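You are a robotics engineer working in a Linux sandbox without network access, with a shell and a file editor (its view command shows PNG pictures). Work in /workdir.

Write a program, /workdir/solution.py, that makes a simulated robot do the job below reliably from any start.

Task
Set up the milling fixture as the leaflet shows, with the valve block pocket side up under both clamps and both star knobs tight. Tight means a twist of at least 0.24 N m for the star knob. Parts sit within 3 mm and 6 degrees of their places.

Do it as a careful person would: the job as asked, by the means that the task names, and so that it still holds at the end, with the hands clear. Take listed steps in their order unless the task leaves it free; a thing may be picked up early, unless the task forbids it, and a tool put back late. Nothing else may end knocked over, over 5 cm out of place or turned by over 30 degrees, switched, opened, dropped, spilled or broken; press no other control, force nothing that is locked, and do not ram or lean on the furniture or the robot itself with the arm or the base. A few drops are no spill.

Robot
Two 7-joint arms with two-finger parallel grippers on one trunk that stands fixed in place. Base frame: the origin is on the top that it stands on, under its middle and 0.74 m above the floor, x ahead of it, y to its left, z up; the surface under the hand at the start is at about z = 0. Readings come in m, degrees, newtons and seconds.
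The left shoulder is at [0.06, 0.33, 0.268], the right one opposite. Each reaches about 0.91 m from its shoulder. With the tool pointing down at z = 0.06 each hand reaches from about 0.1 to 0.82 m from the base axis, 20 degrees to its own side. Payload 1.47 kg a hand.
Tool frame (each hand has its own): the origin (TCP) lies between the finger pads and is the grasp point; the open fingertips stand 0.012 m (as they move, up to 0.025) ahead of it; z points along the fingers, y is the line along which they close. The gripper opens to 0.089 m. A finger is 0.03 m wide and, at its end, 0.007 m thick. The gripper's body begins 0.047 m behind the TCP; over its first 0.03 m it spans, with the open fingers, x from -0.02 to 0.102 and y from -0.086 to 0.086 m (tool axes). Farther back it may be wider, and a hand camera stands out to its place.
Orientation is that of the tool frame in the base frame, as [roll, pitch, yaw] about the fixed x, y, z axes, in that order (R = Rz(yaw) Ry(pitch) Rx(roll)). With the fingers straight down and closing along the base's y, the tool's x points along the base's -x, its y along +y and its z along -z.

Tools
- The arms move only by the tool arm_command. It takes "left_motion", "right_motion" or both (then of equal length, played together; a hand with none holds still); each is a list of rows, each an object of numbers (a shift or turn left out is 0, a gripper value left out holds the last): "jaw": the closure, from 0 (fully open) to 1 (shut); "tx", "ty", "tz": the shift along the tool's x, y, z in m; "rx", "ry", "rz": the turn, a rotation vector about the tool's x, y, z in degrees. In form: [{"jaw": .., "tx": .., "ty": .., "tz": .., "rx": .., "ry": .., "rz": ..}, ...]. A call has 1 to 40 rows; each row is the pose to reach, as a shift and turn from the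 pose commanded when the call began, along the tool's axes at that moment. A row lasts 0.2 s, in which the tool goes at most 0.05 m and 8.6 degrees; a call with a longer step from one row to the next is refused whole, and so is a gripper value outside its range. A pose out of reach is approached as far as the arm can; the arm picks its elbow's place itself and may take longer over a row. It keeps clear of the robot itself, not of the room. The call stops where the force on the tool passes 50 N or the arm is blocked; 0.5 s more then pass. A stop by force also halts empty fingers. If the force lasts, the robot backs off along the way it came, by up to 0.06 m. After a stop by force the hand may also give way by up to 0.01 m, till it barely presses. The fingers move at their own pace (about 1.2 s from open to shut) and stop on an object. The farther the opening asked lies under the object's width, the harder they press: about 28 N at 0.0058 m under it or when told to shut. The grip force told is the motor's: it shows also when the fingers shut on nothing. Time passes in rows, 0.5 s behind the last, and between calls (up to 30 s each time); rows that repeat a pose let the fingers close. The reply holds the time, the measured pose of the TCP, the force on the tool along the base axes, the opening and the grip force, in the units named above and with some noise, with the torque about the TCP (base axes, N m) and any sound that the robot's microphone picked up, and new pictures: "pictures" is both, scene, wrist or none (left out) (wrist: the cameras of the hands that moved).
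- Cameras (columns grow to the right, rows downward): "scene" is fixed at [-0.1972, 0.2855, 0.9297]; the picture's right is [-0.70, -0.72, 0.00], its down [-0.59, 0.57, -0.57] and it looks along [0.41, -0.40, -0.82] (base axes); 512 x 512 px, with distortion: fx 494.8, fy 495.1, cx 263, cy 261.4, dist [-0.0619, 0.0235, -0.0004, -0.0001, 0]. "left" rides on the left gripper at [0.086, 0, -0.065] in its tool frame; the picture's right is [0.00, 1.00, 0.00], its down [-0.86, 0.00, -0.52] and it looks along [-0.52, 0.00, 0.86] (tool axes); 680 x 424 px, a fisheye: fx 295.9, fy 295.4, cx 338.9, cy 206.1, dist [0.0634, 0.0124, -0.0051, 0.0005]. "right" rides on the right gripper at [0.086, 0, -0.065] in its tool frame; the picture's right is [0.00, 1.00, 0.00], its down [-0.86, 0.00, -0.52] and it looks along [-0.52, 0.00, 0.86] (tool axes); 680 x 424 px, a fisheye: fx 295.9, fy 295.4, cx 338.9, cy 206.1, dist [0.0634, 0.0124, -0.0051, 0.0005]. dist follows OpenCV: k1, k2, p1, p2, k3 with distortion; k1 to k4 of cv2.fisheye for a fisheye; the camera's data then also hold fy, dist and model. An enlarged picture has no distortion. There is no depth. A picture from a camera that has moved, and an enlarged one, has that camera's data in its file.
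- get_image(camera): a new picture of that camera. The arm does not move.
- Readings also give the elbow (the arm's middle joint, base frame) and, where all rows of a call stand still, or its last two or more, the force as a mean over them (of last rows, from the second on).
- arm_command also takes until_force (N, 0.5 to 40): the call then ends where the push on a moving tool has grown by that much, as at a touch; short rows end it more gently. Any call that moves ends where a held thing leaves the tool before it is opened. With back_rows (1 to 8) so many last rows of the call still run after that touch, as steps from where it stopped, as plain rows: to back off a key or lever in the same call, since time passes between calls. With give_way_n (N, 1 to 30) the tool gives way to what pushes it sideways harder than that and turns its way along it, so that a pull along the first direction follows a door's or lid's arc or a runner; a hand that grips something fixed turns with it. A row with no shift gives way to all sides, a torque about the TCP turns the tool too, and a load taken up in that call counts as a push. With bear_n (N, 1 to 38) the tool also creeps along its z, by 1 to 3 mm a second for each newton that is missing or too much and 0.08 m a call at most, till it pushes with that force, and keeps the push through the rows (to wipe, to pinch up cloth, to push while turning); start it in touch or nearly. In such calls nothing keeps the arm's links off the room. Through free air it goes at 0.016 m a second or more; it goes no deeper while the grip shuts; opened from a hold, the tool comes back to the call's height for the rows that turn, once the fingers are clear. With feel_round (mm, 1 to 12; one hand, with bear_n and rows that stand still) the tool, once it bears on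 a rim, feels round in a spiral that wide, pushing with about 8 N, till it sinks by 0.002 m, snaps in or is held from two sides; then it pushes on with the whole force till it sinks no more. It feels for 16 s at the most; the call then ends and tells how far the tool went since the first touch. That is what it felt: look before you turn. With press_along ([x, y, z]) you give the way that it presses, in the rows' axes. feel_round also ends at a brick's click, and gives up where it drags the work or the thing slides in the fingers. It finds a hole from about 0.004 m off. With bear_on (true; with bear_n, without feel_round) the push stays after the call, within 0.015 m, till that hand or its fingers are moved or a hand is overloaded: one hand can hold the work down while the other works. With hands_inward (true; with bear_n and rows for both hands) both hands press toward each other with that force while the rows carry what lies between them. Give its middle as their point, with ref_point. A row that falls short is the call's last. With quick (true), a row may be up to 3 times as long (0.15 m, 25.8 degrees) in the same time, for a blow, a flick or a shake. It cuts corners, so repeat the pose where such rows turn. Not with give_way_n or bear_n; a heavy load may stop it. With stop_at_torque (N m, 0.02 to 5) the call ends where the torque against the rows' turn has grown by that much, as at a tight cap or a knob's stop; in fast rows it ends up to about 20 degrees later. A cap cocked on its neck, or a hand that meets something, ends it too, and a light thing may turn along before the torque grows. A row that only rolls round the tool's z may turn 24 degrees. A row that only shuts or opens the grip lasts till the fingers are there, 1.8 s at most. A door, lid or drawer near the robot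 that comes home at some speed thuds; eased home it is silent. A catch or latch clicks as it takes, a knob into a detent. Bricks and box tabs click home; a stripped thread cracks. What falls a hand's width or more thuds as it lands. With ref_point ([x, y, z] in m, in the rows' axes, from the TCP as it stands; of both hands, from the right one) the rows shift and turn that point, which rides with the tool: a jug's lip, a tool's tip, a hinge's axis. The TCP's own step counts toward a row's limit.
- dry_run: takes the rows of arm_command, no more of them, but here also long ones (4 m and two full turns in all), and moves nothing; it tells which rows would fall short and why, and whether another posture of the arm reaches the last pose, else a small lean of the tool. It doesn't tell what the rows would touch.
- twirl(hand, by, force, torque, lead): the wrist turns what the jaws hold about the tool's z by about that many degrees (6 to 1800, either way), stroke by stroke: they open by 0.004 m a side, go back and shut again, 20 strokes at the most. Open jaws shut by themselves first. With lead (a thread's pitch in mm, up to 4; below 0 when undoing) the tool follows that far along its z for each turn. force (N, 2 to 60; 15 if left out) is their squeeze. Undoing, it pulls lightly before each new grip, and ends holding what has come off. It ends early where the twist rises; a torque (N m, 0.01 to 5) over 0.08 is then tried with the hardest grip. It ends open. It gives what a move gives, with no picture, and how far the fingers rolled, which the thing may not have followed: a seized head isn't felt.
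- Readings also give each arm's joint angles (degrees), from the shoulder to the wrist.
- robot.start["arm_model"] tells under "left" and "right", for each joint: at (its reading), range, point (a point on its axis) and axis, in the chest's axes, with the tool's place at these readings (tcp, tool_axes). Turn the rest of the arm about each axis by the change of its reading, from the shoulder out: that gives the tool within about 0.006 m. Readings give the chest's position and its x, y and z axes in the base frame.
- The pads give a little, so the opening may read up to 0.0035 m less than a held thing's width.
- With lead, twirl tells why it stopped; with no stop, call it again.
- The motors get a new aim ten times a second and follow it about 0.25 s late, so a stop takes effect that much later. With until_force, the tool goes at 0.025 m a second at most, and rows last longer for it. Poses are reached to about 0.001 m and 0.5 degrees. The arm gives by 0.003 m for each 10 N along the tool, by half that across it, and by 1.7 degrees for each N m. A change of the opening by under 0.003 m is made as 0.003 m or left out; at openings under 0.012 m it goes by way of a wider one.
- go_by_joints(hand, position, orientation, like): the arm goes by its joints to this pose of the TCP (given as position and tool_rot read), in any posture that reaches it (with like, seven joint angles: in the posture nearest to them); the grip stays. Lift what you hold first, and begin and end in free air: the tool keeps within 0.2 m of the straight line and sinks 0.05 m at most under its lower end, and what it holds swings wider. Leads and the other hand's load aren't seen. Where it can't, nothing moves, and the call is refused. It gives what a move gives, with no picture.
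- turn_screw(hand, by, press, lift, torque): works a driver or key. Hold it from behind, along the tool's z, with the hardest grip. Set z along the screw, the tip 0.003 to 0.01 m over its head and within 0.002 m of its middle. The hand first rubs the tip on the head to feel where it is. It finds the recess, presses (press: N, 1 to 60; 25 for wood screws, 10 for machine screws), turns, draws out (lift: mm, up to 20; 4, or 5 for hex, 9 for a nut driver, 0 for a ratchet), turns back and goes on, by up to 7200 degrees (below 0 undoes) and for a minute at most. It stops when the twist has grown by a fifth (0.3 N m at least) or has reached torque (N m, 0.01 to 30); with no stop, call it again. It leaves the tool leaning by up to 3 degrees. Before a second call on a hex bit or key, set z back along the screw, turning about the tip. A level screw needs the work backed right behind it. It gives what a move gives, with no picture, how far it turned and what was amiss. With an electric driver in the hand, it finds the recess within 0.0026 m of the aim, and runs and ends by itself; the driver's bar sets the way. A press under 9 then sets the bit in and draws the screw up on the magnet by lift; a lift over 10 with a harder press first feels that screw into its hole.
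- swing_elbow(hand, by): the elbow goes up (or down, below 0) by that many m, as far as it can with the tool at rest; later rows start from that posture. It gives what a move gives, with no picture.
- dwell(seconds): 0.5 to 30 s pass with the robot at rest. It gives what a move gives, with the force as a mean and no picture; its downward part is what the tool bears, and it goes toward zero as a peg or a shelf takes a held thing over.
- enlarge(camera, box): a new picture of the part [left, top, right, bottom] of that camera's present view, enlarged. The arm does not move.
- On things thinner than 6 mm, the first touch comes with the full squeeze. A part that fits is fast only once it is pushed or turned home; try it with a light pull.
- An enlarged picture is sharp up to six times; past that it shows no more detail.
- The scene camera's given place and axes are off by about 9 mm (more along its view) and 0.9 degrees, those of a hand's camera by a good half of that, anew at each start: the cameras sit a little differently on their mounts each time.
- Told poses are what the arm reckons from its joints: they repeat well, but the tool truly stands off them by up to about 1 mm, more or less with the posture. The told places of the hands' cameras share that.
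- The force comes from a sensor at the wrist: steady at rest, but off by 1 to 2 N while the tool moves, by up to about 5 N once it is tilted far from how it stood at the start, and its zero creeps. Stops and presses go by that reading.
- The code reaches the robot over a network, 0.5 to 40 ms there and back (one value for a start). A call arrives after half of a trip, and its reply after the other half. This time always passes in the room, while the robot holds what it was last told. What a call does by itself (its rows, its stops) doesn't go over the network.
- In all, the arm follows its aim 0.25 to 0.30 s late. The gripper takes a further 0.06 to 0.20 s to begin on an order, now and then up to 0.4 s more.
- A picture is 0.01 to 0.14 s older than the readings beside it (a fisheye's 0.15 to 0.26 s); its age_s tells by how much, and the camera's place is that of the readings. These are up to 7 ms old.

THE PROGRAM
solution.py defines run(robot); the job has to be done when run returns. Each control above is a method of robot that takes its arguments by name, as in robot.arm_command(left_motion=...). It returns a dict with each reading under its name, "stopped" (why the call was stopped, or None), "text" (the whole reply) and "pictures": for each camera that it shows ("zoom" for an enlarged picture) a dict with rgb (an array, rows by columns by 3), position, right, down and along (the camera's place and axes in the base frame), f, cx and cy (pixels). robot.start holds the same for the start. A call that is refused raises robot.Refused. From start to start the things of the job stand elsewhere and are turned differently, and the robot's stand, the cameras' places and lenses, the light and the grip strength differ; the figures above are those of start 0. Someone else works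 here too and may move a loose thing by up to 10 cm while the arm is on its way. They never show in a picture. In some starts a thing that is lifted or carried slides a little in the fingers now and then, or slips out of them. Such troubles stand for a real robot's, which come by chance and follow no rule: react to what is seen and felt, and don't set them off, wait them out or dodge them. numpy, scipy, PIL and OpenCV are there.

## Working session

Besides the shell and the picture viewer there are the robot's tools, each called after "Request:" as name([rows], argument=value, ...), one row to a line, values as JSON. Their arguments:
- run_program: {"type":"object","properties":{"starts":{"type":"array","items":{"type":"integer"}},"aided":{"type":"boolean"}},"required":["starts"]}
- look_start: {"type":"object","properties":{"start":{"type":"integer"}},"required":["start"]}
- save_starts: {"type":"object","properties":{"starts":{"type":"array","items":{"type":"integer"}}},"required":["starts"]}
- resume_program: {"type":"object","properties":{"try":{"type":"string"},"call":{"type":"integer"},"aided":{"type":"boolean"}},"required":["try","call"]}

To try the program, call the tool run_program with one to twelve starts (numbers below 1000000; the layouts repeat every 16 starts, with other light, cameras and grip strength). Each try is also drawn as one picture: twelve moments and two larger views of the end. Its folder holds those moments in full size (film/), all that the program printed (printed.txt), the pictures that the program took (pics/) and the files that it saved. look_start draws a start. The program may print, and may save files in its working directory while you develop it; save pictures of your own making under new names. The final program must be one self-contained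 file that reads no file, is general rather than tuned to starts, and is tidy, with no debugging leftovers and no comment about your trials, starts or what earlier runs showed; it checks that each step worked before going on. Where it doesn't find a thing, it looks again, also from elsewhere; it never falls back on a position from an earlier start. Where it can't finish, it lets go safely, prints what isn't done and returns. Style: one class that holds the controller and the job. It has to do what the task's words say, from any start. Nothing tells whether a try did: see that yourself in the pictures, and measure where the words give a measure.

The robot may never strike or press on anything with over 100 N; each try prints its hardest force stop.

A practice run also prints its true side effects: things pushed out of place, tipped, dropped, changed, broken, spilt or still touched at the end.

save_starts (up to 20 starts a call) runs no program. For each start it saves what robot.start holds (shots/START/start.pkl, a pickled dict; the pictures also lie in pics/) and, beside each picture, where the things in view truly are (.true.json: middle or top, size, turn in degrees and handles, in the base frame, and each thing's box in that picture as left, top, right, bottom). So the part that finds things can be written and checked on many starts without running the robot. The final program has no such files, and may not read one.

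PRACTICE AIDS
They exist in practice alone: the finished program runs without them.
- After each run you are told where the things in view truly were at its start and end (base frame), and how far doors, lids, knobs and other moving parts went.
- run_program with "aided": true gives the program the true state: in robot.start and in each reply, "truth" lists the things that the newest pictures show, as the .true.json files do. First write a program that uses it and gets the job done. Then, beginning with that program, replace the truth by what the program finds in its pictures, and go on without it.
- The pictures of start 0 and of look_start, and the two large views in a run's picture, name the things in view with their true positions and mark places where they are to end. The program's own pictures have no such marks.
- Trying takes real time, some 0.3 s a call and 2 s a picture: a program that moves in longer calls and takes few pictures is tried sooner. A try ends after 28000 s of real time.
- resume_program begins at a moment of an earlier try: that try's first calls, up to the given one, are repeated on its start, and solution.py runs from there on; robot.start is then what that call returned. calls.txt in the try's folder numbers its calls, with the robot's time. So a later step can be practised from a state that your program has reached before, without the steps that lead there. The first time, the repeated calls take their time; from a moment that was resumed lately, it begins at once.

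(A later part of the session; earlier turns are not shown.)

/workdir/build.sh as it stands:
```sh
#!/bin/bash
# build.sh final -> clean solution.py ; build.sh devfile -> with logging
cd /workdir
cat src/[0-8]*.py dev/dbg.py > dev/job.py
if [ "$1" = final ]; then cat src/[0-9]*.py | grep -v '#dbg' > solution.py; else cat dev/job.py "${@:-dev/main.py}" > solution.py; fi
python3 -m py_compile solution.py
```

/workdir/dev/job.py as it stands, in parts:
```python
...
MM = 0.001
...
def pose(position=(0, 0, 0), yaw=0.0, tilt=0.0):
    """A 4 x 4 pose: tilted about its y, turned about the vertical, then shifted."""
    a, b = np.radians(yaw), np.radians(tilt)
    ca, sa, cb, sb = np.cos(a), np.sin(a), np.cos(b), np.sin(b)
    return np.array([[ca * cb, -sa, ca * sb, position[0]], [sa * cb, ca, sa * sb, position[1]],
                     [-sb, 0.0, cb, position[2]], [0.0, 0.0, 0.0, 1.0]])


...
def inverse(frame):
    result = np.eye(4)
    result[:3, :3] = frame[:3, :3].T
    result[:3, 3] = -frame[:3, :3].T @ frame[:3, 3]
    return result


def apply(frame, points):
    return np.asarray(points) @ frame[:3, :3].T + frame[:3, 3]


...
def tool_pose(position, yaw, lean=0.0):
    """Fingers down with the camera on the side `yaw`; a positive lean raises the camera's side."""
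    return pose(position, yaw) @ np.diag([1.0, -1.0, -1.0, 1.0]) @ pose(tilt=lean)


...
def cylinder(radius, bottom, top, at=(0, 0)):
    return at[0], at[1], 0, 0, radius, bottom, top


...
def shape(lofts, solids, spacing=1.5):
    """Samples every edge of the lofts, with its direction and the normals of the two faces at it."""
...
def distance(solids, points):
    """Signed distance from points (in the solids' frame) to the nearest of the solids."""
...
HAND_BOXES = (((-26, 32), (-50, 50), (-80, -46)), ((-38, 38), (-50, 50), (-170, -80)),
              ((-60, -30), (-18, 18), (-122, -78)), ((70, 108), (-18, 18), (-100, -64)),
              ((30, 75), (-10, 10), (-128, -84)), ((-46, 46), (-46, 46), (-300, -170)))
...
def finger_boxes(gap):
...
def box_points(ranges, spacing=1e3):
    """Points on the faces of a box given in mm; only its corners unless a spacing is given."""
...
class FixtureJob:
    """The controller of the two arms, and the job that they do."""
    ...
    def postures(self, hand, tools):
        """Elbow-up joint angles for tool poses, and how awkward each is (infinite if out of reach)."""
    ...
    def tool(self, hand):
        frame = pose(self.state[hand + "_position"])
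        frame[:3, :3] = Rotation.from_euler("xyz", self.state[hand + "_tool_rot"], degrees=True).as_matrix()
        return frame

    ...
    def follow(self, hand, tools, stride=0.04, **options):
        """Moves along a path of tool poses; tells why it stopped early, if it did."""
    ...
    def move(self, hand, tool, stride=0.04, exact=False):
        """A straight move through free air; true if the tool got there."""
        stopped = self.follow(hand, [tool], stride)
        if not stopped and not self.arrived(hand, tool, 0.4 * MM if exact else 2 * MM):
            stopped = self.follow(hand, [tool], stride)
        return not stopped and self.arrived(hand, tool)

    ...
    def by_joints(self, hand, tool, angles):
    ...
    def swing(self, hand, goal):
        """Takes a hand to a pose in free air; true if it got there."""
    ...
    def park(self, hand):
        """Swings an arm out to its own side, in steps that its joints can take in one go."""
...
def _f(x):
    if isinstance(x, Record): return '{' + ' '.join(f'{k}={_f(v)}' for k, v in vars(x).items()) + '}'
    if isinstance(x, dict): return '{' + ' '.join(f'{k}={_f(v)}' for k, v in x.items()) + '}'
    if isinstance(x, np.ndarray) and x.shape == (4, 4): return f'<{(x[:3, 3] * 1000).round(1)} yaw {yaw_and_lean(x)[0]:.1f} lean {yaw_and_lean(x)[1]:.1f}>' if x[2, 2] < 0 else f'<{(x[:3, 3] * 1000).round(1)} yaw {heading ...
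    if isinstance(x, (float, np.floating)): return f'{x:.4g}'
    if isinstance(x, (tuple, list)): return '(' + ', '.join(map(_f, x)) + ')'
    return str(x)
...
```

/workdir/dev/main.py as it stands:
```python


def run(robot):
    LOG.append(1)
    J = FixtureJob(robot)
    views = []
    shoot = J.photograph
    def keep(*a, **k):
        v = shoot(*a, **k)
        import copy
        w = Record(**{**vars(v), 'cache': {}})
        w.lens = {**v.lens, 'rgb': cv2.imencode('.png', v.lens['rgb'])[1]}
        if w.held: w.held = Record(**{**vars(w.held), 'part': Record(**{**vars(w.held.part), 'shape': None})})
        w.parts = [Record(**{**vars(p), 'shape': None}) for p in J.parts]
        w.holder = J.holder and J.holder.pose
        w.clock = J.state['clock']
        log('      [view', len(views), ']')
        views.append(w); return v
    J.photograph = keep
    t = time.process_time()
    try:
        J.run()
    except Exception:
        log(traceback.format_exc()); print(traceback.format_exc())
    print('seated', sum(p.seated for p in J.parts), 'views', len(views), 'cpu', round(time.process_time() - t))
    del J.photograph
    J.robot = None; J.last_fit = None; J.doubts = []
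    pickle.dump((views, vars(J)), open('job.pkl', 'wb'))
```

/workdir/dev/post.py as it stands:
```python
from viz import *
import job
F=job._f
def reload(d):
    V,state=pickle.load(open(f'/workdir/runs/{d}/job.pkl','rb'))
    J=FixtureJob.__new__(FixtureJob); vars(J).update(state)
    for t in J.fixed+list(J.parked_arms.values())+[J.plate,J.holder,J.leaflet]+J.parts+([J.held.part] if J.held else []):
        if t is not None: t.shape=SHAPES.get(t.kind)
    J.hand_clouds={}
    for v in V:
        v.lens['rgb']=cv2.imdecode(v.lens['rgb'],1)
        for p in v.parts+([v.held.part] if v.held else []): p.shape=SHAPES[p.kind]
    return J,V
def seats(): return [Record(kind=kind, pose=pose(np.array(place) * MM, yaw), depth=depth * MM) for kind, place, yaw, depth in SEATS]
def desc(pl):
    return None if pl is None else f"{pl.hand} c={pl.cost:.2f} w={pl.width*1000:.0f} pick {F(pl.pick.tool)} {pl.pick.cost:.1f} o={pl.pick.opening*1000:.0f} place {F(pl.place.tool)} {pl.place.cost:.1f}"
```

```bash
cd /workdir && W=330 ./L 019_start0 ' block <'; cat runs/019_start0/printed.txt; ls runs/019_start0 | grep -v '^s0'
```

```text
372.1 block <[196.1 204.4   0.2] yaw 138.9 z [ 0. -0.  1.]> (left, direct, 3.08, <[195.5 205.   27.3] yaw -41.1 lean -20.0>, 0.068, <[10.1  0.  25.2] yaw 180.0 lean 20.0>)
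  hover <[196.2 204.3   0.4] yaw 139.0 z [-0.  0.  1.]> [ 0.1101 -0.1061  0.221 ] {score=0.9221 share=1 length=439.4}
    feel_to [0.6278 0.4927 0.5728] None (-0.1, -0.4, 0.2)
  grip 0.056 0.056 27.8 (-1.5, 0.2, 4.5)
  place {tool=<[ 229.7 -151.4   68.4] yaw -90.2 lean -19.9> cost=0.8097 index=0 opening=0.068 target=<[ 229.7 -152.1   42. ] yaw 89.8 z [0.002 0.002 1.   ]>}
  in hand [-0.6724 -0.0955  0.4386  0.054   0.199  -0.0885] 0.8807
  plate [-0.2559  0.3661 -0.    ] {score=0.8761 share=0.1159 length=151.7}
    feel_to [ 0.3536 -0.4042  5.5032] row 17 (left) (-0.6, 0.2, -2.9)
  seating [ 0.3209 -0.45    0.4716] {score=0.8089 share=0.9127 length=324}
  seating [ 0.4165 -0.4897  0.5575] {score=0.8602 share=0.975 length=433}
408.3 post <[ 142.3 -401.8    0.1] yaw -0.0 z [-0.  0.  1.]> (right, direct, 3.835, <[ 147.6 -411.    43.8] yaw -60.0 lean -40.0>, 0.032, <[19.9  0.  40.3] yaw 0.0 lean -40.0>)
  hover <[ 142.7 -402.4    0.4] yaw 0.0 z [0. 0. 1.]> [ 0.4347 -0.5676  0.3022] {score=0.6874 share=1 length=198.4}
    feel_to [-0.0685  0.2935 -0.2884] None (-0.5, 0.7, 0.7)
  grip 0.0198 0.02 28.1 (-0.4, 1, 0.5)
  place {tool=<[235.7 -26.2  60.4] yaw 59.8 lean -40.1> cost=0.4943 index=33 opening=0.0318 target=<[229.9 -36.1  16.8] yaw 59.8 z [0.002 0.002 1.   ]>}
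  in hand [-1.2862  1.1006  0.8475 -0.1687 -0.8783  0.1361] 0.7495
  plate [0.7835 0.2225 0.    ] {score=0.6304 share=0.3491 length=372.6}
    feel_to [0.2122 0.165  4.9717] row 13 (right) (0, 1.1, 0)
  seating [0.2281 0.2026 0.5367] {score=0.7767 share=0.8166 length=138}
  seating [0.4259 0.2319 0.4616] {score=0.7124 share=0.8288 length=163.4}
447.2 post <[ 435.8 -459.5   10.1] yaw 165.2 lean -90.0> (right, RELAY, 4.945, <[ 475.1 -469.9   30.8] yaw -14.8 lean -25.0>, 0.032, <[-28.1   0.   36. ] yaw 0.0 lean 65.0>)
  hover <[ 436.6 -460.    10.3] yaw -14.7 z [ 0.967 -0.253  0.   ]> [ 0.8709 -0.5147  0.2073] {score=0.7314 share=1 length=220.6}
    feel_to [-0.6879  0.2423 -0.2099] None (-0.1, 0.6, 0.4)
  grip 0.0198 0.02 27.6 (0.5, 0.6, 2.3)
  place {tool=<[498.8 240.   42.1] yaw 0.0 lean 65.0> cost=2.118 index=72 opening=0.0318 target=<[520. 240.   0.] yaw 0.0 z [0. 0. 1.]>}
  in hand [-0.3253  1.2615  0.2665 -0.1254  0.1677 -0.2527] 0.6483
  in hand again [-1.2561  1.547   1.0627  0.1646 -0.0936  0.3644] 0.8101
    feel_to [0.4838 0.9214 3.0088] row 11 (right) (-0.2, 0.9, 1.1)
484.8 post <[520. 240.   0.] yaw 0.0 z [0. 0. 1.]> (left, direct, 1.6, <[520.  240.   39.9] yaw -10.0 lean 0.0>, 0.032, <[ 0.   0.  39.9] yaw 0.0 lean 0.0>)
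  hover <[519.9 242.4   0.3] yaw -0.0 z [-0.  0.  1.]> [-0.1057  2.3901  0.3097] {score=0.8442 share=1 length=224.1}
    feel_to [-0.1943 -0.2901 -0.5006] None (-0.1, -0.5, 0.1)
  grip 0.0198 0.02 28.4 (-0.5, -0.6, 0)
  place {tool=<[ 229.5 -268.5   57.7] yaw -70.2 lean 0.1> cost=0.5561 index=20 opening=0.0318 target=<[ 229.3 -268.1   17.2] yaw -70.2 z [0.002 0.002 1.   ]>}
    REFUSED it found no way there; nothing moved
  in hand [ 0.0502 -0.0994  0.2575  0.0683  0.5777  0.0003] 0.7824
  plate [-0.1905  0.3774  0.    ] {score=0.9684 share=0.08527 length=111.2}
    feel_to [ 0.1086 -0.0858  5.4282] row 13 (left) (-0.2, -0.3, 0.2)
  seating [-0.1529 -0.2806  0.3162] {score=0.7295 share=0.8789 length=177.2}
  seating [-0.0762 -0.2978  0.3135] {score=0.8706 share=0.9168 length=206.2}
531.7 clamp <[345.2  44.2   0. ] yaw 44.0 z [-0.  0.  1.]> (left, direct, 1.685, <[344.5  43.5  26.6] yaw 44.0 lean -0.0>, 0.04, <[ 1.   0.  26.6] yaw 0.0 lean 0.0>)
  hover <[344.6  43.6   0.2] yaw 43.7 z [0. 0. 1.]> [-0.5935 -0.6328  0.2158] {score=0.8517 share=1 length=291.2}
    feel_to [ 0.6411 -0.2038 -0.1907] None (-0.2, -0.4, 0.1)
  grip 0.0282 0.028 27.7 (-0.6, -0.2, 0.1)
  place {tool=<[230.  -61.3  92.1] yaw -90.2 lean 0.1> cost=0.2482 index=0 opening=0.0402 target=<[229.9 -62.1  65.9] yaw -90.2 z [0.002 0.002 1.   ]>}
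  in hand [0.6405 0.024  0.015  0.1544 0.126  0.1178] 0.846
  plate [0.1774 0.6119 0.    ] {score=0.929 share=0.08906 length=141.4}
    feel_to [-0.2031 -0.3106  5.4762] row 21 (left) (-0.5, -0.1, -1.1)
  seating [ 0.0553 -0.489  -0.0251] {score=0.808 share=0.979 length=277.6}
  seating [ 0.074  -0.6574 -0.1005] {score=0.856 share=0.9779 length=284.8}
565.8 clamp <[360.5 168.2  -0. ] yaw -133.5 z [0. 0. 1.]> (left, direct, 2.206, <[361.2 168.9  26.5] yaw 46.5 lean -0.0>, 0.04, <[-1.   0.  26.6] yaw 180.0 lean 0.0>)
  hover <[360.1 166.9   0.2] yaw -133.2 z [ 0. -0.  1.]> [-0.3928 -1.279   0.2129] {score=0.9503 share=1 length=278.1}
    feel_to [ 0.3716 -0.4464 -0.3611] None (-0.1, -0.4, 0.1)
  grip 0.0282 0.028 27.4 (-0.6, -0.5, 0.3)
  place {tool=<[ 229.5 -243.3   93.7] yaw -90.2 lean 0.1> cost=0.28 index=0 opening=0.0402 target=<[ 229.5 -242.1   66.2] yaw 89.8 z [0.002 0.002 1.   ]>}
  in hand [ 1.3849 -0.2794 -0.0533  0.1844  0.361  -0.0137] 0.9233
  plate [ 0.3351 -0.0003 -0.    ] {score=0.7897 share=0.0698 length=98.45}
    feel_to [0.0826 0.0915 5.9109] row 21 (left) (-0.4, -0.4, -1.8)
  seating [0.0162 0.017  0.485 ] {score=0.9054 share=0.9793 length=261.8}
  seating [-0.0283  0.0939  0.3423] {score=0.9134 share=0.9786 length=272.8}
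597.8 washer <[ 394.4 -339.4   29. ] yaw -89.4 z [-0.  0.  1.]> (right, direct, 5.156, <[ 394.4 -339.4   55.5] yaw -29.4 lean 0.0>, 0.036, <[ 0.   0.  20.5] yaw 180.0 z [-0.  0.  1.]>)
  hover <[ 392.9 -340.4   29. ] yaw -89.4 z [-0.  0.  1.]> [-1.4817 -0.9733  0.0079] {score=0.9397 share=1 length=180.4}
    feel_to [-0.3968 -0.0272 -0.8372] None (-0.1, 0.7, 0.8)
  grip 0.024 0.024 27.7 (1.4, 2.6, 1)
  place {tool=<[230.3 -67.4 104. ] yaw 59.8 lean -0.1> cost=0.2371 index=33 opening=0.036 target=<[230.  -68.   83.9] yaw -120.2 lean 0.1>}
  in hand [-0.7538  0.3699 -0.5328 -0.0118  0.2709 -0.0031] 0.2864
  in hand again [-0.6872  1.3233 -1.2796  0.418  -0.6703  0.0178] 0.8376
  plate [ 0.5521 -0.5134  0.    ] {score=0.8093 share=0.03807 length=55.11}
    feel_to [0.363  0.7946 6.5333] row 14 (right) (1.8, 2.9, 0)
    STOP 636.6 row 3 (right hand): it sank and bears again, or is held from two sides; the commanded pose is now the measured one <[231.1 -65.8 103.6] yaw 59.8 lean 0.3>
    feel [1.263  0.9946 0.8333] row 3 (right hand): it sank and bears again, or is held from two sides; the commanded pose is now the measured one 0]]
row 3 (right hand): it sank and bears again, or is held from two sides; the commanded pose is now the measured one
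  seating [ 0.3979 -0.177  -0.1646] {score=0.7235 share=0.8893 length=146.1}
  seating [0.6749 0.2781 0.918 ] {score=0.8855 share=0.942 length=172.3}
642.3 washer <[ 394.9 -391.7   29. ] yaw -89.4 z [-0.  0.  1.]> (right, RELAY, 4.668, <[ 394.9 -391.7   55.5] yaw -9.4 lean 0.0>, 0.036, <[ 0.   0.  26.5] yaw 0.0 lean 0.0>)
  hover <[ 393.5 -392.1   29.2] yaw -89.4 z [-0. -0.  1.]> [-1.3888 -0.4209  0.1679] {score=0.9343 share=1 length=179.6}
    feel_to [ 0.254   0.0882 -0.4944] None (-0.1, 0.5, 0.8)
  grip 0.024 0.024 27.7 (-0.8, 1.5, 1.5)
  place {tool=<[360.1  20.2  26.5] yaw 60.0 lean 0.0> cost=0.1193 index=3 opening=0.036 target=<[360.  20.   0.] yaw 60.0 z [0. 0. 1.]>}
  in hand [-0.6961  1.329  -0.7863  0.0801 -0.9911 -0.0114] 0.8726
    feel_to [ 0.2976 -0.1636  4.656 ] row 8 (right) (-0.3, 0.6, 0.6)
667.8 washer <[360.  20.   0.] yaw 60.0 z [0. 0. 1.]> (left, direct, 4.928, <[360.   20.   26.5] yaw -40.0 lean 0.0>, 0.036, <[ 0.   0.  20.5] yaw 180.0 z [-0.  0.  1.]>)
  hover <[359.1  21.1   0.1] yaw 60.0 z [ 0. -0.  1.]> [-0.8855  1.0767  0.0699] {score=0.9266 share=1 length=184}
    feel_to [ 0.2855 -0.4767 -0.288 ] None (-0.3, -0.7, 0)
  grip 0.024 0.024 28.3 (-0.3, -0.6, -0.4)
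  place {tool=<[ 229.8 -236.8  104.9] yaw -70.2 lean 0.1> cost=0.1502 index=20 opening=0.036 target=<[ 229.5 -236.    84.1] yaw 109.8 lean -0.1>}
  in hand [ 0.7228  0.1758 -1.1857 -0.1309 -0.69    0.0214] 0.8569
  plate [ 0.057  -0.2377  0.    ] {score=0.5378 share=0.01908 length=28.33}
    feel_to [-0.0182 -0.4826  5.9373] row 14 (left) (-0.4, -0.2, 0.1)
  seating [-0.0532 -0.1192  0.1735] {score=0.8071 share=0.9392 length=158.8}
  seating [ 0.0895 -0.4601  1.344 ] {score=0.93 share=0.9475 length=176.3}
709.1 knob <[328.7 -56.2  -0. ] yaw 1.1 z [0. 0. 1.]> (left, direct, 1.157, <[328.7 -56.2  36.9] yaw 1.1 lean -0.0>, 0.0522, <[-0.   0.  36.9] yaw 0.0 lean 0.0>)
  hover <[329.  -56.1  -0.1] yaw 1.4 z [0. 0. 1.]> [ 0.2754  0.1934 -0.0975] {score=0.5895 share=1 length=256.2}
    feel_to [ 0.533  -0.0474 -0.0122] None (-0.4, -0.4, -0.1)
  grip 0.0346 0.0352 28.3 (-0.3, -0.4, -0.2)
  place {tool=<[230.3 -68.6 120.9] yaw -70.2 lean 0.1> cost=0.01729 index=20 opening=0.0516 target=<[230.  -68.   83.9] yaw -70.2 z [0.002 0.002 1.   ]>}
  in hand [-1.0248  0.197   1.1635  0.0592  0.5691  0.0585] 0.6609
  plate [-0.488  0.596  0.   ] {score=0.8189 share=0.04874 length=77.04}
    feel_to [-0.1998  0.3134 10.8049] row 9 (left) (-2.1, 2, 1.1)
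    STOP 742.2 row 3 (left hand): it sank and bears again, or is held from two sides; the commanded pose is now the measured one <[231.3 -67.4 128.1] yaw -70.5 lean -1.5>
    feel [0.7002 0.4134 5.9049] row 3 (left hand): it sank and bears again, or is held from two sides; the commanded pose is now the measured one 0]]
row 3 (left hand): it sank and bears again, or is held from two sides; the commanded pose is now the measured one
    twirl <[230.4 -66.6 123.8] yaw 138.9 lean 1.3> None {stopped=None clock=811 left_position=(0.2304, -0.0666, 0.1238) left_tool_rot=(179.7, -1.3, 138.9) left_wrist_force=(-0.4, -0.5, -0.3) left_mean force=(-0.56, -0.62, -0.32) left_torque=(0.08, -0.05, 0.01) left_finger_gap=0.0512 left_grip_force=0.1 left_joint angles=(35.9, 2
fingers rolled: 1050.0
strokes: 7 
    twirl <[230.2 -66.6 120.8] yaw 138.3 lean 1.0> None {stopped=None clock=875.8 left_position=(0.2302, -0.0666, 0.1208) left_tool_rot=(179, -1, 138.3) left_wrist_force=(-0.4, -0.4, -0.1) left_mean force=(-0.6, -0.55, -0.16) left_torque=(0.08, -0.06, 0.01) left_finger_gap=0.0512 left_grip_force=0 left_joint angles=(30.1, 3.2, 3
fingers rolled: 900.0
strokes: 6 
    twirl <[230.  -66.5 119.2] yaw -73.2 lean -2.3> the twist at the wrist rose to the torque asked for {stopped=the twist at the wrist rose to the torque asked for clock=912.1 left_position=(0.23, -0.0665, 0.1192) left_tool_rot=(-179.7, 2.3, -73.2) left_wrist_force=(-0.5, -0.4, -0.2) left_mean force=(-0.43, -0.38, -0.2) left_to
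fingers rolled: 257.0
strokes: 4
stopped: the twist at the wrist rose to the torque asked for 
  seating [-0.0916  0.2835 -0.8624] {score=0.7229 share=0.9145 length=230.8}
915.2 knob <[161.   58.5  -0. ] yaw 17.1 z [0. 0. 1.]> (left, direct, 2.625, <[161.   58.5  36.9] yaw -102.9 lean 0.0>, 0.0522, <[-0.   0.  36.9] yaw 0.0 lean 0.0>)
  hover <[160.9  58.9  -0. ] yaw 16.9 z [ 0. -0.  1.]> [-0.0588  0.3911 -0.0057] {score=0.4001 share=1 length=254}
    feel_to [ 0.2845 -0.1788  0.1972] None (-0.4, -0.5, -0.3)
  grip 0.0346 0.0352 27.8 (-0.3, -0.4, -0.1)
  place {tool=<[ 229.4 -235.5  121.4] yaw -70.2 lean 0.1> cost=0.0418 index=20 opening=0.0516 target=<[ 229.5 -236.    84.1] yaw -70.2 z [0.002 0.002 1.   ]>}
  in hand [ 0.3141  0.1388 -0.2742 -0.0591  1.0795 -0.062 ] 0.425
  in hand again [-1.3207  0.2014  2.3149 -0.0554 -0.1163 -0.0409] 0.7342
  plate [-0.183   0.3003  0.    ] {score=0.7682 share=0.02804 length=41.78}
    feel_to [ 0.4383 -0.5035 11.2373] row 10 (left) (-0.3, -0.5, 0.1)
    STOP 945.5 row 3 (left hand): it sank and bears again, or is held from two sides; the commanded pose is now the measured one <[ 230.  -233.9  128. ] yaw -70.5 lean 0.6>
    feel [-0.3617  1.1965  4.4373] row 3 (left hand): it sank and bears again, or is held from two sides; the commanded pose is now the measured one 0]]
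row 3 (left hand): it sank and bears again, or is held from two sides; the commanded pose is now the measured one
    twirl <[ 229.9 -233.   124.8] yaw 99.4 lean -0.4> None {stopped=None clock=1014 left_position=(0.2299, -0.233, 0.1248) left_tool_rot=(-179.5, 0.4, 99.4) left_wrist_force=(-0.4, -0.4, -0.3) left_mean force=(-0.5, -0.41, -0.4) left_torque=(0.07, -0.06, 0.01) left_finger_gap=0.0515 left_grip_force=0 left_joint angles=(31.7, 40.
fingers rolled: 1090.0
strokes: 7 
    twirl <[ 229.9 -235.5  122.9] yaw 99.4 lean 0.0> None {stopped=None clock=1078 left_position=(0.2299, -0.2355, 0.1229) left_tool_rot=(-179.8, 0, 99.4) left_wrist_force=(-0.5, -0.5, -0.1) left_mean force=(-0.74, 0.02, -0.45) left_torque=(0.07, -0.06, 0.02) left_finger_gap=0.0515 left_grip_force=0.1 left_joint angles=(31.1, 42
fingers rolled: 900.0
strokes: 6 
    twirl <[ 230.  -234.3  122.2] yaw -61.0 lean 0.1> the twist at the wrist rose to the torque asked for {stopped=the twist at the wrist rose to the torque asked for clock=1114 left_position=(0.23, -0.2343, 0.1222) left_tool_rot=(-179.9, -0.1, -61) left_wrist_force=(-0.6, -0.7, -0.3) left_mean force=(-0.38, -0.77, -0.26) left_t
fingers rolled: 206.0
strokes: 4
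stopped: the twist at the wrist rose to the torque asked for 
  seating [ 0.0937  0.1248 -0.7216] {score=0.7179 share=1 length=251.8}
1117 ball <[ 131.2 -210.9    0. ] yaw 0.0 z [0. 0. 1.]> (left, direct, 2.371, <[ 126.  -207.9   40. ] yaw 150.0 lean 0.0>, 0.02764, <[-6.  0. 40.] yaw 0.0 lean 0.0>)
  hover <[ 131.9 -210.8    0.1] yaw 0.0 z [ 0. -0.  1.]> [0.7035 0.1531 0.0893] {score=0.6891 share=1 length=224.1}
    feel_to [0.334  0.3587 4.5023] None (-0.7, -0.5, -0.2)
1133 ball <[ 131.9 -210.8    0.1] yaw 0.0 z [ 0. -0.  1.]> (left, direct, 2.383, <[ 129.  -211.8   42.3] yaw 20.0 lean -10.0>, 0.03, <[10.3  0.  41. ] yaw 0.0 lean -10.0>)
  hover <[ 131.  -211.1    0.2] yaw -0.0 z [ 0. -0.  1.]> [-0.8303 -0.3358  0.1006] {score=0.7444 share=1 length=235.8}
    feel_to [-0.0881 -0.4704  0.512 ] None (-0.5, -0.5, 0)
  grip 0.0179 0.018 28.1 (-0.8, -0.7, -0.2)
  place {tool=<[ 282.4 -152.2   59.6] yaw -0.2 lean -10.1> cost=0.4906 index=27 opening=0.0299 target=<[ 285.6 -152.3   16.9] yaw -0.2 z [0.002 0.002 1.   ]>}
  in hand [ 0.626   0.8072 -0.8271  0.04    0.0534 -0.0022] 0.7199
  plate [-0.479  -0.1638  0.    ] {score=0.9243 share=0.03943 length=55.41}
    feel_to [ 0.4898 -0.1249  5.553 ] row 13 (left) (1, 1.4, 0.4)
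  seating [ 0.5047 -0.4095  0.5977] {score=0.7054 share=0.8708 length=194.5}
  seating [ 0.5949 -0.1969  0.7382] {score=0.7952 share=0.8915 length=208.4}
seated 15 views 90 cpu 93
calls.txt
film
film.png
job.pkl
log.txt
pics
printed.txt
solution.py
```

View /workdir/runs/019_start0/film.png

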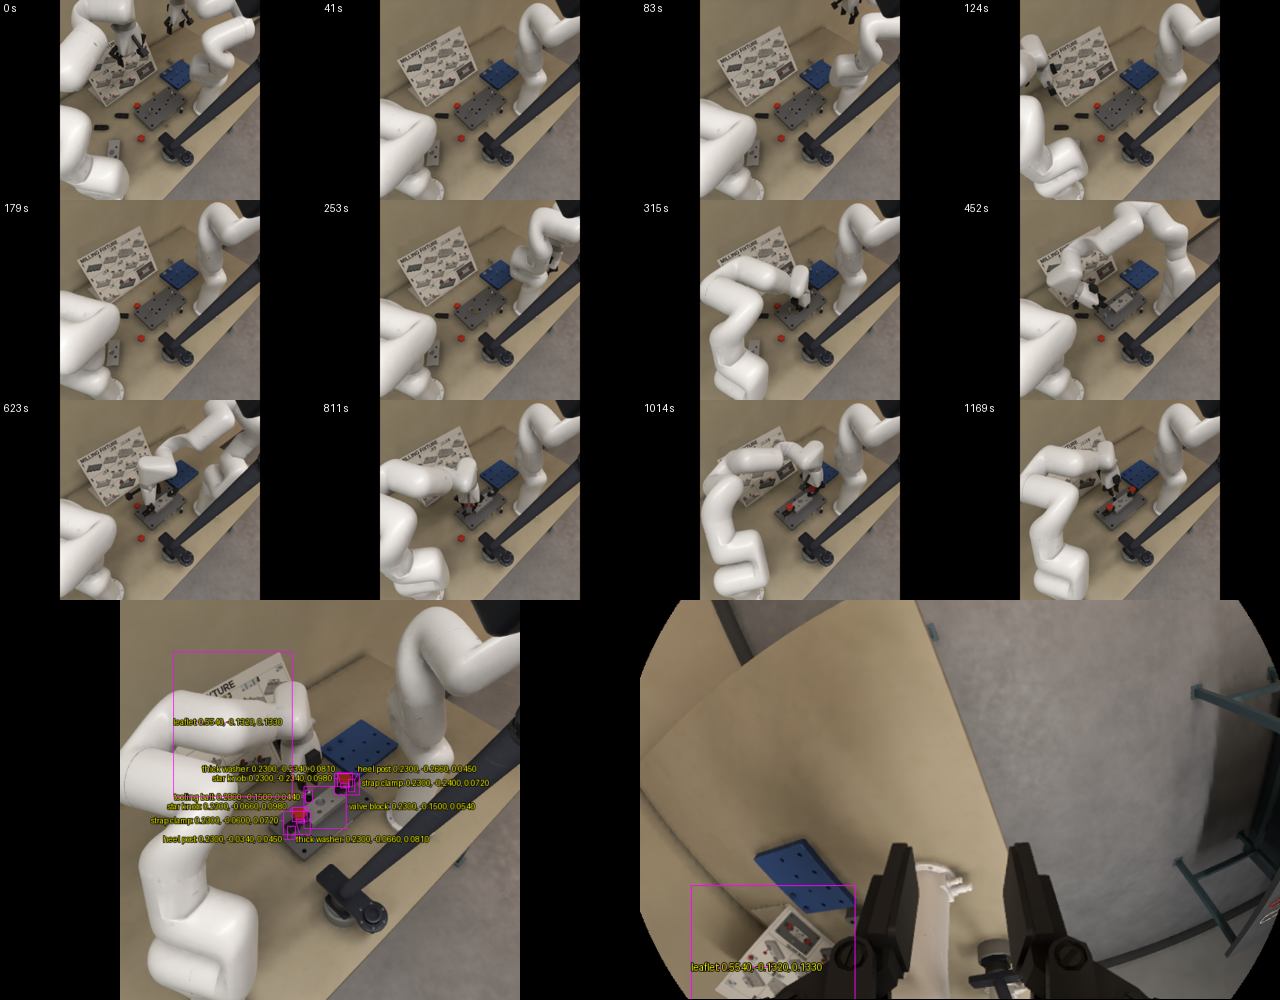

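```bash
cd /workdir && grep -n 'STOP\|NOT THERE\|NO ROUTE\|REFUSED\|SLIP\|RELAY' runs/019_start5/log.txt | cut -c1-260; echo; grep -n 'STOP\|NOT THERE\|NO ROUTE\|REFUSED\|SLIP\|RELAY' runs/019_start9/log.txt | cut -c1-260; grep -n -i 'force on the tool pass\|50 N\|stopped' runs/019_start5/calls.txt | head; head -5 runs/019_start5/calls.txt
```

```text
10:    NOT THERE right <[253.4 196.5 282.7] yaw 135.0 lean 3.0> <[237.7 229.5 237.1] yaw 180.0 lean 0.0> (61.7, 10.5, 9, 97.1, -1.9, 65.3, -64) 
326:    STOP J 265.8 stopped (right hand): the force on the tool passed its limit at 52 N (the readings are from after the stop); the commanded pose is now the measured one <[223.6  10.2  61.3] yaw -24.4 lean -25.2>
343:    REFUSED it found no way there; nothing moved
350:    REFUSED it found no way there; nothing moved
481:    STOP 574.1 stopped in row 3 (right hand): it sank and bears again, or is held from two sides; the commanded pose is now the measured one <[279.6  32.7  60.4] yaw 90.2 lean 1.7>
546:    STOP J 686.5 stopped (left hand): the force on the tool passed its limit at 53 N (the readings are from after the stop); the commanded pose is now the measured one <[283.6 195.6 112.7] yaw -10.1 lean -37.6>

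298:    STOP 321.2 stopped in row 3 (left hand): it sank and bears again, or is held from two sides; the commanded pose is now the measured one <[268.1 -75.4  59.3] yaw -70.4 lean 1.1>
356:    STOP 431.5 stopped in row 3 (right hand): it sank and bears again, or is held from two sides; the commanded pose is now the measured one <[ 279.8 -164.7   58.6] yaw 89.9 lean -8.9>
395:    STOP 512.6 stopped in row 3 (left hand): it sank and bears again, or is held from two sides; the commanded pose is now the measured one <[ 280.2 -140.3   91.6] yaw -90.0 lean 0.1>
453:    STOP 606.9 stopped in row 3 (left hand): it sank and bears again, or is held from two sides; the commanded pose is now the measured one <[280.2  33.5 128.6] yaw -50.4 lean -0.9>
1 0.8 s arm_command
2 1.6 s arm_command
3 4.3 s go_by_joints
4 6.5 s go_by_joints
5 8.3 s go_by_joints
```

```bash
cd /workdir && sed -n '315,345p' runs/019_start5/log.txt | grep -v 'guess' | cut -c1-260; echo ...; sed -n '535,560p' runs/019_start5/log.txt | cut -c1-260; awk '$2>255 && $2<275' runs/019_start5/calls.txt;  awk '$2>675 && $2<695' runs/019_start5/calls.txt
```

```text
      [snap 8 ]
tile [0.28 0.18 0.  ] 1 {'button'}
      [view 36 ]
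tile [0.22 0.3  0.  ] 0.4612 {'button'}
      [view 37 ]
  blob [0.158  0.2806 0.025 ] 209 True False (button, 1, [0.1566 0.281  0.0125], 0.8731, 1.459) True
253.8 button <[156.6 281.   -0. ] yaw 0.0 z [0. 0. 1.]> (right, direct, 4.204, <[154.1 284.   43.3] yaw -50.0 lean -20.0>, 0.028, <[18.5  0.  39.3] yaw 0.0 lean -20.0>)
    STOP J 265.8 stopped (right hand): the force on the tool passed its limit at 52 N (the readings are from after the stop); the commanded pose is now the measured one <[223.6  10.2  61.3] yaw -24.4 lean -25.2>
      [view 38 ]
  hover <[157.5 282.   -0.1] yaw 0.0 z [ 0. -0.  1.]> [ 0.8627  0.9518 -0.0948] {score=0.8199 share=1 length=121.4}
      [snap 9 ]
    feel_to [ 2.1131 -2.6608 13.096 ] None (0.3, 0.3, 0.2)
273.5 button <[157.5 282.   -0.1] yaw 0.0 z [ 0. -0.  1.]> (right, direct, 6.144, <[159.6 282.   46.5] yaw 0.0 lean -30.0>, 0.028, <[21.5  0.  41.4] yaw 0.0 lean -30.0>)
      [view 39 ]
  hover <[157.3 282.2  -0.1] yaw 0.0 z [ 0. -0.  1.]> [-0.2031  0.2305  0.0082] {score=0.7536 share=0.9768 length=122.5}
      [snap 10 ]
    feel_to [ 4.2895 -0.2838  7.5442] None (0, 0.5, 0.3)
284 button <[157.3 282.2  -0.1] yaw 0.0 z [ 0. -0.  1.]> (right, direct, 6.681, <[160.6 278.3  43.6] yaw 130.0 lean 40.0>, 0.028, <[-24.2   0.   36.7] yaw 0.0 lean 40.0>)
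      [view 40 ]
  hover <[157.4 281.5  -0. ] yaw 0.0 z [0. 0. 1.]> [ 0.0765 -0.6483  0.0447] {score=0.926 share=1 length=92.42}
      [snap 11 ]
    feel_to [-0.4437 -0.4505  0.1295] None (0.3, 0.5, 0.2)
  grip 0.016 0.016 24.8 (0.1, 0.6, 0.3)
  place {tool=<[273.3  97.   60.7] yaw -9.9 lean 40.0> cost=2.143 index=26 opening=0.02308 target=<[278.6  96.   16.9] yaw -9.9 z [0.    0.001 1.   ]>}
    REFUSED it found no way there; nothing moved
      [view 41 ]
  in hand [ 0.044  -0.1065  0.364   0.0061 -0.7704  0.005 ] 0.404
...
  in hand [ 0.4216 -1.1257 -0.4859  0.1497 -1.1865  0.0061] 0.7478
      [snap 51 ]
  plate [-0.1424 -0.083   0.    ] {score=0.8105 share=0.03004 length=44.36}
    feel_to [0.0812 0.4874 5.8325] stopped in row 14 (right hand): the force on the tool change (0.8, 0.3, 1.2)
      [view 81 ]
  seating [-0.069  0.284  0.306] {score=0.7997 share=0.8936 length=146.7}
      [snap 52 ]
      [view 82 ]
  seating [0.0802 0.4661 1.3213] {score=0.8791 share=0.9483 length=170.9}
      [snap 53 ]
673.5 washer <[ 351.7 -114.5   29. ] yaw -90.0 z [-0.  0.  1.]> (left, direct, 4.41, <[ 351.7 -114.5   55.5] yaw -60.0 lean 0.0>, 0.036, <[ 0.   0.  20.5] yaw 180.0 z [-0.  0.  1.]>)
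    STOP J 686.5 stopped (left hand): the force on the tool passed its limit at 53 N (the readings are from after the stop); the commanded pose is now the measured one <[283.6 195.6 112.7] yaw -10.1 lean -37.6>
      [view 83 ]
  hover <[ 351.  -113.4   29. ] yaw -90.0 z [-0.  0.  1.]> [-0.6993  1.0883  0.0471] {score=0.9253 share=1 length=185.7}
      [snap 54 ]
    feel_to [ 0.1573  0.404  -0.5546] None (0.1, 0.3, 0.4)
  grip 0.024 0.024 24.9 (2.1, 1.4, 0.3)
  place {tool=<[278.8  66.  103.9] yaw -49.9 lean 0.1> cost=0.1824 index=22 opening=0.036 target=<[278.6  66.1  84. ] yaw 130.1 lean -0.1>}
      [view 84 ]
  in hand [ 0.5577  0.9293 -0.7024 -0.1421 -1.1812  0.0055] 0.8404
      [snap 55 ]
  plate [-0.2389  0.1039  0.    ] {score=0.8204 share=0.0402 length=60.99}
    feel_to [ 0.2236 -0.3339  5.7032] stopped in row 14 (left hand): the force on the tool changed (-0.2, 0.2, 0.6)
      [view 85 ]
  seating [-0.1641 -0.194   0.1673] {score=0.8104 share=0.9474 length=163}
      [snap 56 ]
161 256.3 s arm_command
162 257.9 s go_by_joints
163 260.1 s go_by_joints
164 261.1 s arm_command
165 265.8 s go_by_joints
166 266.6 s arm_command
167 267.4 s arm_command
168 268.9 s go_by_joints
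169 269.9 s dwell
170 270.0 s enlarge
171 270.9 s arm_command
172 271.6 s arm_command
173 272.6 s arm_command
174 273.5 s arm_command
459 676.2 s arm_command
460 679.5 s go_by_joints
461 682.5 s go_by_joints
462 683.5 s arm_command
463 686.5 s go_by_joints
464 689.0 s go_by_joints
465 690.0 s dwell
466 690.0 s enlarge
467 690.9 s arm_command
468 691.7 s arm_command
469 693.0 s arm_command
470 693.8 s arm_command
471 694.5 s arm_command
```

```bash
cd /workdir && cat > dev/e11.py <<'EOF'


def run(robot):
    J = FixtureJob(robot)
    J.check_hold = lambda h: None
    def show(tag, hand):
        s = J.state
        print(tag, round(s['clock']), _f(J.tool(hand)), np.round(s[hand + '_joint angles']), np.round(s[hand + '_elbow'], 2), s['stopped'])
    J.park('right')
    hand = 'left'; base = J.bases[hand]
    def P(az, r, z, rel=0, lean=0): return tool_pose(base + apply(pose(yaw=az), (r, 0, z)), az + rel, lean)
    for r, z in ((0.22, 0.16), (0.33, 0.16), (0.45, 0.30)):
        J.swing(hand, P(-70, r, 0.33))
        t = J.tool(hand); J.by_joints(hand, t, J.postures(hand, [t])[0][0]); J.move(hand, P(-70, r, z)); show(f'r{r} start', hand)
        for a in (-70, -30, 10, 50):
            J.follow(hand, [P(b, r, z) for b in np.linspace(a, a + 40, 9)[1:]], 0.025); show('  swing', hand)
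        J.move(hand, P(90, 0.5, z)); show('  out', hand)
        J.state = robot.swing_elbow(hand=hand, by=0.3); show('  elbow', hand)
        J.move(hand, P(90, 0.35, 0.33))
        for az in (40, -20):
            t = P(az, 0.35, 0.33); J.by_joints(hand, t, J.postures(hand, [t])[0][0])
EOF
./build.sh dev/e11.py
```

```text
(no output)
```

Request:
run_program(starts=[0])

```text
start 0: the program ran to its end; ended at 75 s after 37 calls; force stops 0; side effects: none; picture: runs/020_start0/film.png
truly, at the start (base frame, m): rest button middle [0.334, -0.189, 0.013], turned 49.0 degrees; rest button middle [0.107, -0.552, 0.013], turned 30.0 degrees; rest button middle [0.407, -0.529, 0.013], turned -77.0 degrees; thick locating pin middle [0.124, -0.093, 0.023], turned -91.0 degrees; thin locating pin middle [0.336, -0.391, 0.029], turned -89.0 degrees; tooling ball middle [0.131, -0.21, 0.027], turned 47.0 degrees; valve block middle [0.196, 0.205, 0.012], turned -41.0 degrees; heel post middle [0.464, -0.465, 0.01], turned -105.0 degrees; strap clamp middle [0.344, 0.045, 0.006], turned -136.0 degrees; thick washer middle [0.394, -0.338, 0.032], turned -89.0 degrees; heel post middle [0.143, -0.401, 0.028], turned -108.0 degrees; strap clamp middle [0.36, 0.168, 0.006], turned 47.0 degrees; thick washer middle [0.394, -0.39, 0.032], turned -89.0 degrees; star knob middle [0.328, -0.055, 0.014], turned 31.0 degrees; star knob middle [0.161, 0.059, 0.014], turned -13.0 degrees; fixture parts holder middle [0.336, -0.417, 0.017], turned -89.0 degrees
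truly, at the end (base frame, m): rest button middle [0.334, -0.189, 0.013], turned 49.0 degrees; rest button middle [0.107, -0.552, 0.013], turned 30.0 degrees; rest button middle [0.407, -0.529, 0.013], turned -77.0 degrees; thick locating pin middle [0.124, -0.093, 0.023], turned -91.0 degrees; thin locating pin middle [0.336, -0.391, 0.029], turned -89.0 degrees; tooling ball middle [0.131, -0.21, 0.027], turned 47.0 degrees; valve block middle [0.196, 0.205, 0.012], turned -41.0 degrees; heel post middle [0.464, -0.465, 0.01], turned -105.0 degrees; strap clamp middle [0.344, 0.045, 0.006], turned -136.0 degrees; thick washer middle [0.394, -0.338, 0.032], turned -89.0 degrees; heel post middle [0.143, -0.401, 0.028], turned -108.0 degrees; strap clamp middle [0.36, 0.168, 0.006], turned 47.0 degrees; thick washer middle [0.394, -0.39, 0.032], turned -89.0 degrees; star knob middle [0.328, -0.055, 0.014], turned 31.0 degrees; star knob middle [0.161, 0.059, 0.014], turned -13.0 degrees
r0.22 start 9 <[134.7 123.8 160.2] yaw -70.0 lean -0.1> [ 68. -52.   2. 168.   2.  64.  -1.] [-0.02  0.51  0.49] None
  swing 11 <[250.8 220.7 159.9] yaw -29.6 lean 0.0> [ 39. -52.  -9. 168.  -8.  64.   7.] [-0.09  0.46  0.49] None
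  swing 12 <[276.2 367.7 159.9] yaw 9.8 lean 0.2> [ 11. -55. -21. 168. -18.  66.  16.] [-0.14  0.39  0.48] None
  swing 14 <[201.1 498.7 160.7] yaw 50.3 lean 0.2> [-17. -60. -32. 167. -29.  71.  26.] [-0.17  0.29  0.46] None
  swing 16 <[ 60.5 549.7 161.1] yaw 89.9 lean 0.2> [-46. -66. -40. 166. -38.  77.  34.] [-0.14  0.17  0.42] None
  out 18 <[ 60.  830.2 160. ] yaw 89.8 lean -0.3> [  25.  -29. -107.  114.  -32.   61.   23.] [-0.06  0.44  0.52] None
  elbow 19 <[ 60.6 830.2 159.7] yaw 89.8 lean -0.1> [  46.  -14. -133.  116.  -14.   55.   10.] [0.01 0.43 0.54] None
r0.33 start 30 <[173.1  20.7 159.9] yaw -70.0 lean -0.2> [ 66. -22.   4. 151.   2.  52.  -2.] [0.03 0.39 0.56] None
  swing 32 <[346.1 164.4 159.7] yaw -29.9 lean 0.3> [ 43. -23. -13. 151.  -6.  51.   5.] [0.02 0.38 0.56] None
  swing 35 <[385.4 386.5 160.5] yaw 9.7 lean -0.1> [ 20. -25. -29. 150. -15.  53.  12.] [-0.01  0.38  0.55] None
  swing 37 <[271.9 582.8 161.4] yaw 50.1 lean 0.2> [ -4. -31. -44. 150. -26.  56.  21.] [-0.06  0.36  0.54] None
  swing 40 <[ 59.4 659.4 160. ] yaw 90.0 lean 0.2> [-34. -38. -54. 149. -34.  60.  28.] [-0.09  0.28  0.52] None
  out 41 <[ 60.4 830.7 160.1] yaw 90.0 lean -0.4> [  28.  -24. -112.  115.  -27.   59.   19.] [-0.04  0.44  0.53] None
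  elbow 42 <[ 60.6 830.1 159.5] yaw 90.0 lean -0.2> [  47.  -14. -134.  116.  -13.   55.    9.] [0.01 0.43 0.54] None
r0.45 start 55 <[213.9 -92.8 299.9] yaw -69.8 lean -0.2> [ 70.  -6.  -0. 111.   0.  74.   0.] [0.07 0.31 0.56] None
  swing 57 <[450.4 104.2 300.1] yaw -30.2 lean 0.1> [ 48.  -6. -18. 111.  -2.  74.   1.] [0.08 0.33 0.56] None
  swing 60 <[503.3 408.  300.6] yaw 10.1 lean 0.2> [ 32.  -8. -39. 112.  -5.  74.   4.] [0.08 0.36 0.56] None
  swing 63 <[349.2 674.7 300.2] yaw 49.8 lean -0.1> [ 13. -11. -58. 111. -10.  75.   8.] [0.04 0.38 0.56] None
  swing 66 <[ 59.5 779.3 299.6] yaw 90.2 lean -0.0> [-10. -21. -70. 111. -21.  78.  17.] [-0.04  0.36  0.55] None
  out 67 <[ 59.9 829.8 300.8] yaw 90.0 lean 0.1> [ 18. -17. -99. 100. -17.  78.  12.] [-0.01  0.41  0.55] None
  elbow 68 <[ 59.8 829.7 299.8] yaw 90.0 lean 0.1> [  21.  -13. -105.  100.  -12.   77.    9.] [0.01 0.41 0.55] None
```

```bash
cd /workdir && cat dev/e10.py; cat > dev/t13.py <<'EOF'
from post import *
J,V=reload('019_start5')
G=np.array([cylinder(66,31,108,at=(18,0)),cylinder(68,100,215,at=(2,0))],float)*MM
def cloud(gap): return np.concatenate([box_points(b,2) for b in finger_boxes(gap)]+[box_points(b,6) for b in HAND_BOXES])
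C=cloud(0.028)
meas={-7:(93,102,110,112,112,101),45:(88,96,105,106,106,94),-60:(83,92,101,102,102,98),90:(75,84,92,94,94,93)}
for az,m in meas.items():
    out=[]
    for z in (0.02,0.03,0.04,0.06,0.09,0.13):
        for r in np.arange(0.13,0.05,-0.001):
            t=tool_pose(apply(pose(yaw=az),(r,0,z)),az,-40)
            if distance(G,apply(t,C)).min()<0: break
        out.append(round(r*1000)+1)
    print(az,m,out)
def report(tag,t,col):
    base=J.bases[col]; P=apply(t,C)
    d=distance(G,P-base); k=d.argmin(); print(tag,'guard',round(d.min()*1000,1),(P[k]-base).round(3),(C[k]*1000).round())
    for th in J.fixed+[J.parked_arms[col]]:
        d=distance(th.shape.solids,apply(inverse(th.pose),P)); k=d.argmin()
        if d.min()<0.05: print('    ',th.kind,round(d.min()*1000,1),(P[k]-base).round(3),(C[k]*1000).round())
report('a',tool_pose(np.array([154.1+.9+2.1,284+1-2.7,43.3+13])*MM,-50,-20),'left')
report('b',tool_pose(np.array([159.6+4.1,282,46.5+7.5])*MM,0,-30),'left')
report('ok',tool_pose(np.array([160.6,278,43.6])*MM,130,40),'left')
report('ball',tool_pose(np.array([127,-207.5,44.5])*MM,150,0),'right')
report('thin',tool_pose(np.array([264.3,-296.2,170.5])*MM,-39.4,15.5),'right')
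EOF
cd dev && python3 t13.py
```

```text
def run(robot):
    LOG.append(1)
    import re
    J = FixtureJob(robot)
    J.plate = J.thing('plate', pose((0.25, -0.1, 0), 90)); J.leaflet = J.thing('leaflet', pose((0.45, -0.1, 0), 0, -62))
    J.holder = J.thing('holder', pose((0.276, -0.358, 0.03), -88))
    for h in HANDS: J.rise(h, 0.08)
    base = J.bases['right']
    D = []
    def probe(hand, az, z, yaw, lean, r0=0.135):
        rs = np.arange(r0, r0 - 0.079, -0.002)
        tools = [tool_pose(base + apply(pose(yaw=az), (r, 0, z)), yaw, lean) for r in rs]
        r = robot.dry_run(**{hand + '_motion': J.rows(J.tool(hand), tools)})
        m = re.search(r'\(row (\d+): ([^;]*); short by ([\d.]+)', r['text'])
        if m is None: log(hand, az, z, yaw, lean, 'none'); return
        k = int(m[1]) - 1
        D.append((hand, J.gap(hand), az, z, yaw, lean, rs[k] + float(m[3]), m[2], k))
        log(*D[-1])
    hand = 'right'
    for gap in (0.0, 0.03):
        J.set_gap(hand, gap)
        for az in (-60, -7, 45, 90) if gap == 0 else (-7, 45):
            J.travel(hand, tool_pose(base + apply(pose(yaw=az), (0.17, 0, 0.15)), az, -40))
            for lean, zs in ((-40, (0.02, 0.03, 0.04, 0.06, 0.09, 0.13)), (-55, (0.02, 0.04)), (-30, (0.02, 0.04))):
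                for z in zs: probe(hand, az, z, az, lean)
    pickle.dump(D, open('D.pkl', 'wb'))
-7 (93, 102, 110, 112, 112, 101) [93, 101, 110, 111, 111, 97]
45 (88, 96, 105, 106, 106, 94) [89, 97, 106, 107, 107, 96]
-60 (83, 92, 101, 102, 102, 98) [85, 94, 102, 103, 103, 96]
90 (75, 84, 92, 94, 94, 93) [76, 85, 93, 94, 94, 95]
a guard -0.7 [ 0.066 -0.044  0.038] [-15.  21.  25.]
     column 17.8 [ 0.064 -0.037  0.15 ] [-60.  18. -78.]
     parked left 14.9 [ 0.101 -0.025  0.191] [ -60.  -18. -122.]
b guard -0.1 [ 0.078 -0.027  0.04 ] [-15. -21.  25.]
     column 26.6 [ 0.078 -0.027  0.04 ] [-15. -21.  25.]
     parked left 15.8 [0.144 0.002 0.199] [ -38.  -50. -146.]
ok guard -1.9 [ 0.06  -0.032  0.162] [108. -18. -64.]
     column 11.9 [ 0.06  -0.032  0.162] [108. -18. -64.]
     parked left 17.3 [ 0.102 -0.026  0.19 ] [ 108.   18. -100.]
ball guard 0.4 [0.042 0.062 0.108] [ -9. -65. -63.]
     column 18.6 [0.037 0.065 0.109] [ -3. -65. -65.]
     parked right 23.6 [0.075 0.06  0.215] [ -38.  -50. -170.]
thin guard 65.8 [0.128 0.032 0.237] [-38.  50. -80.]
     parked right 15.0 [0.143 0.    0.231] [ -9.  65. -65.]
```

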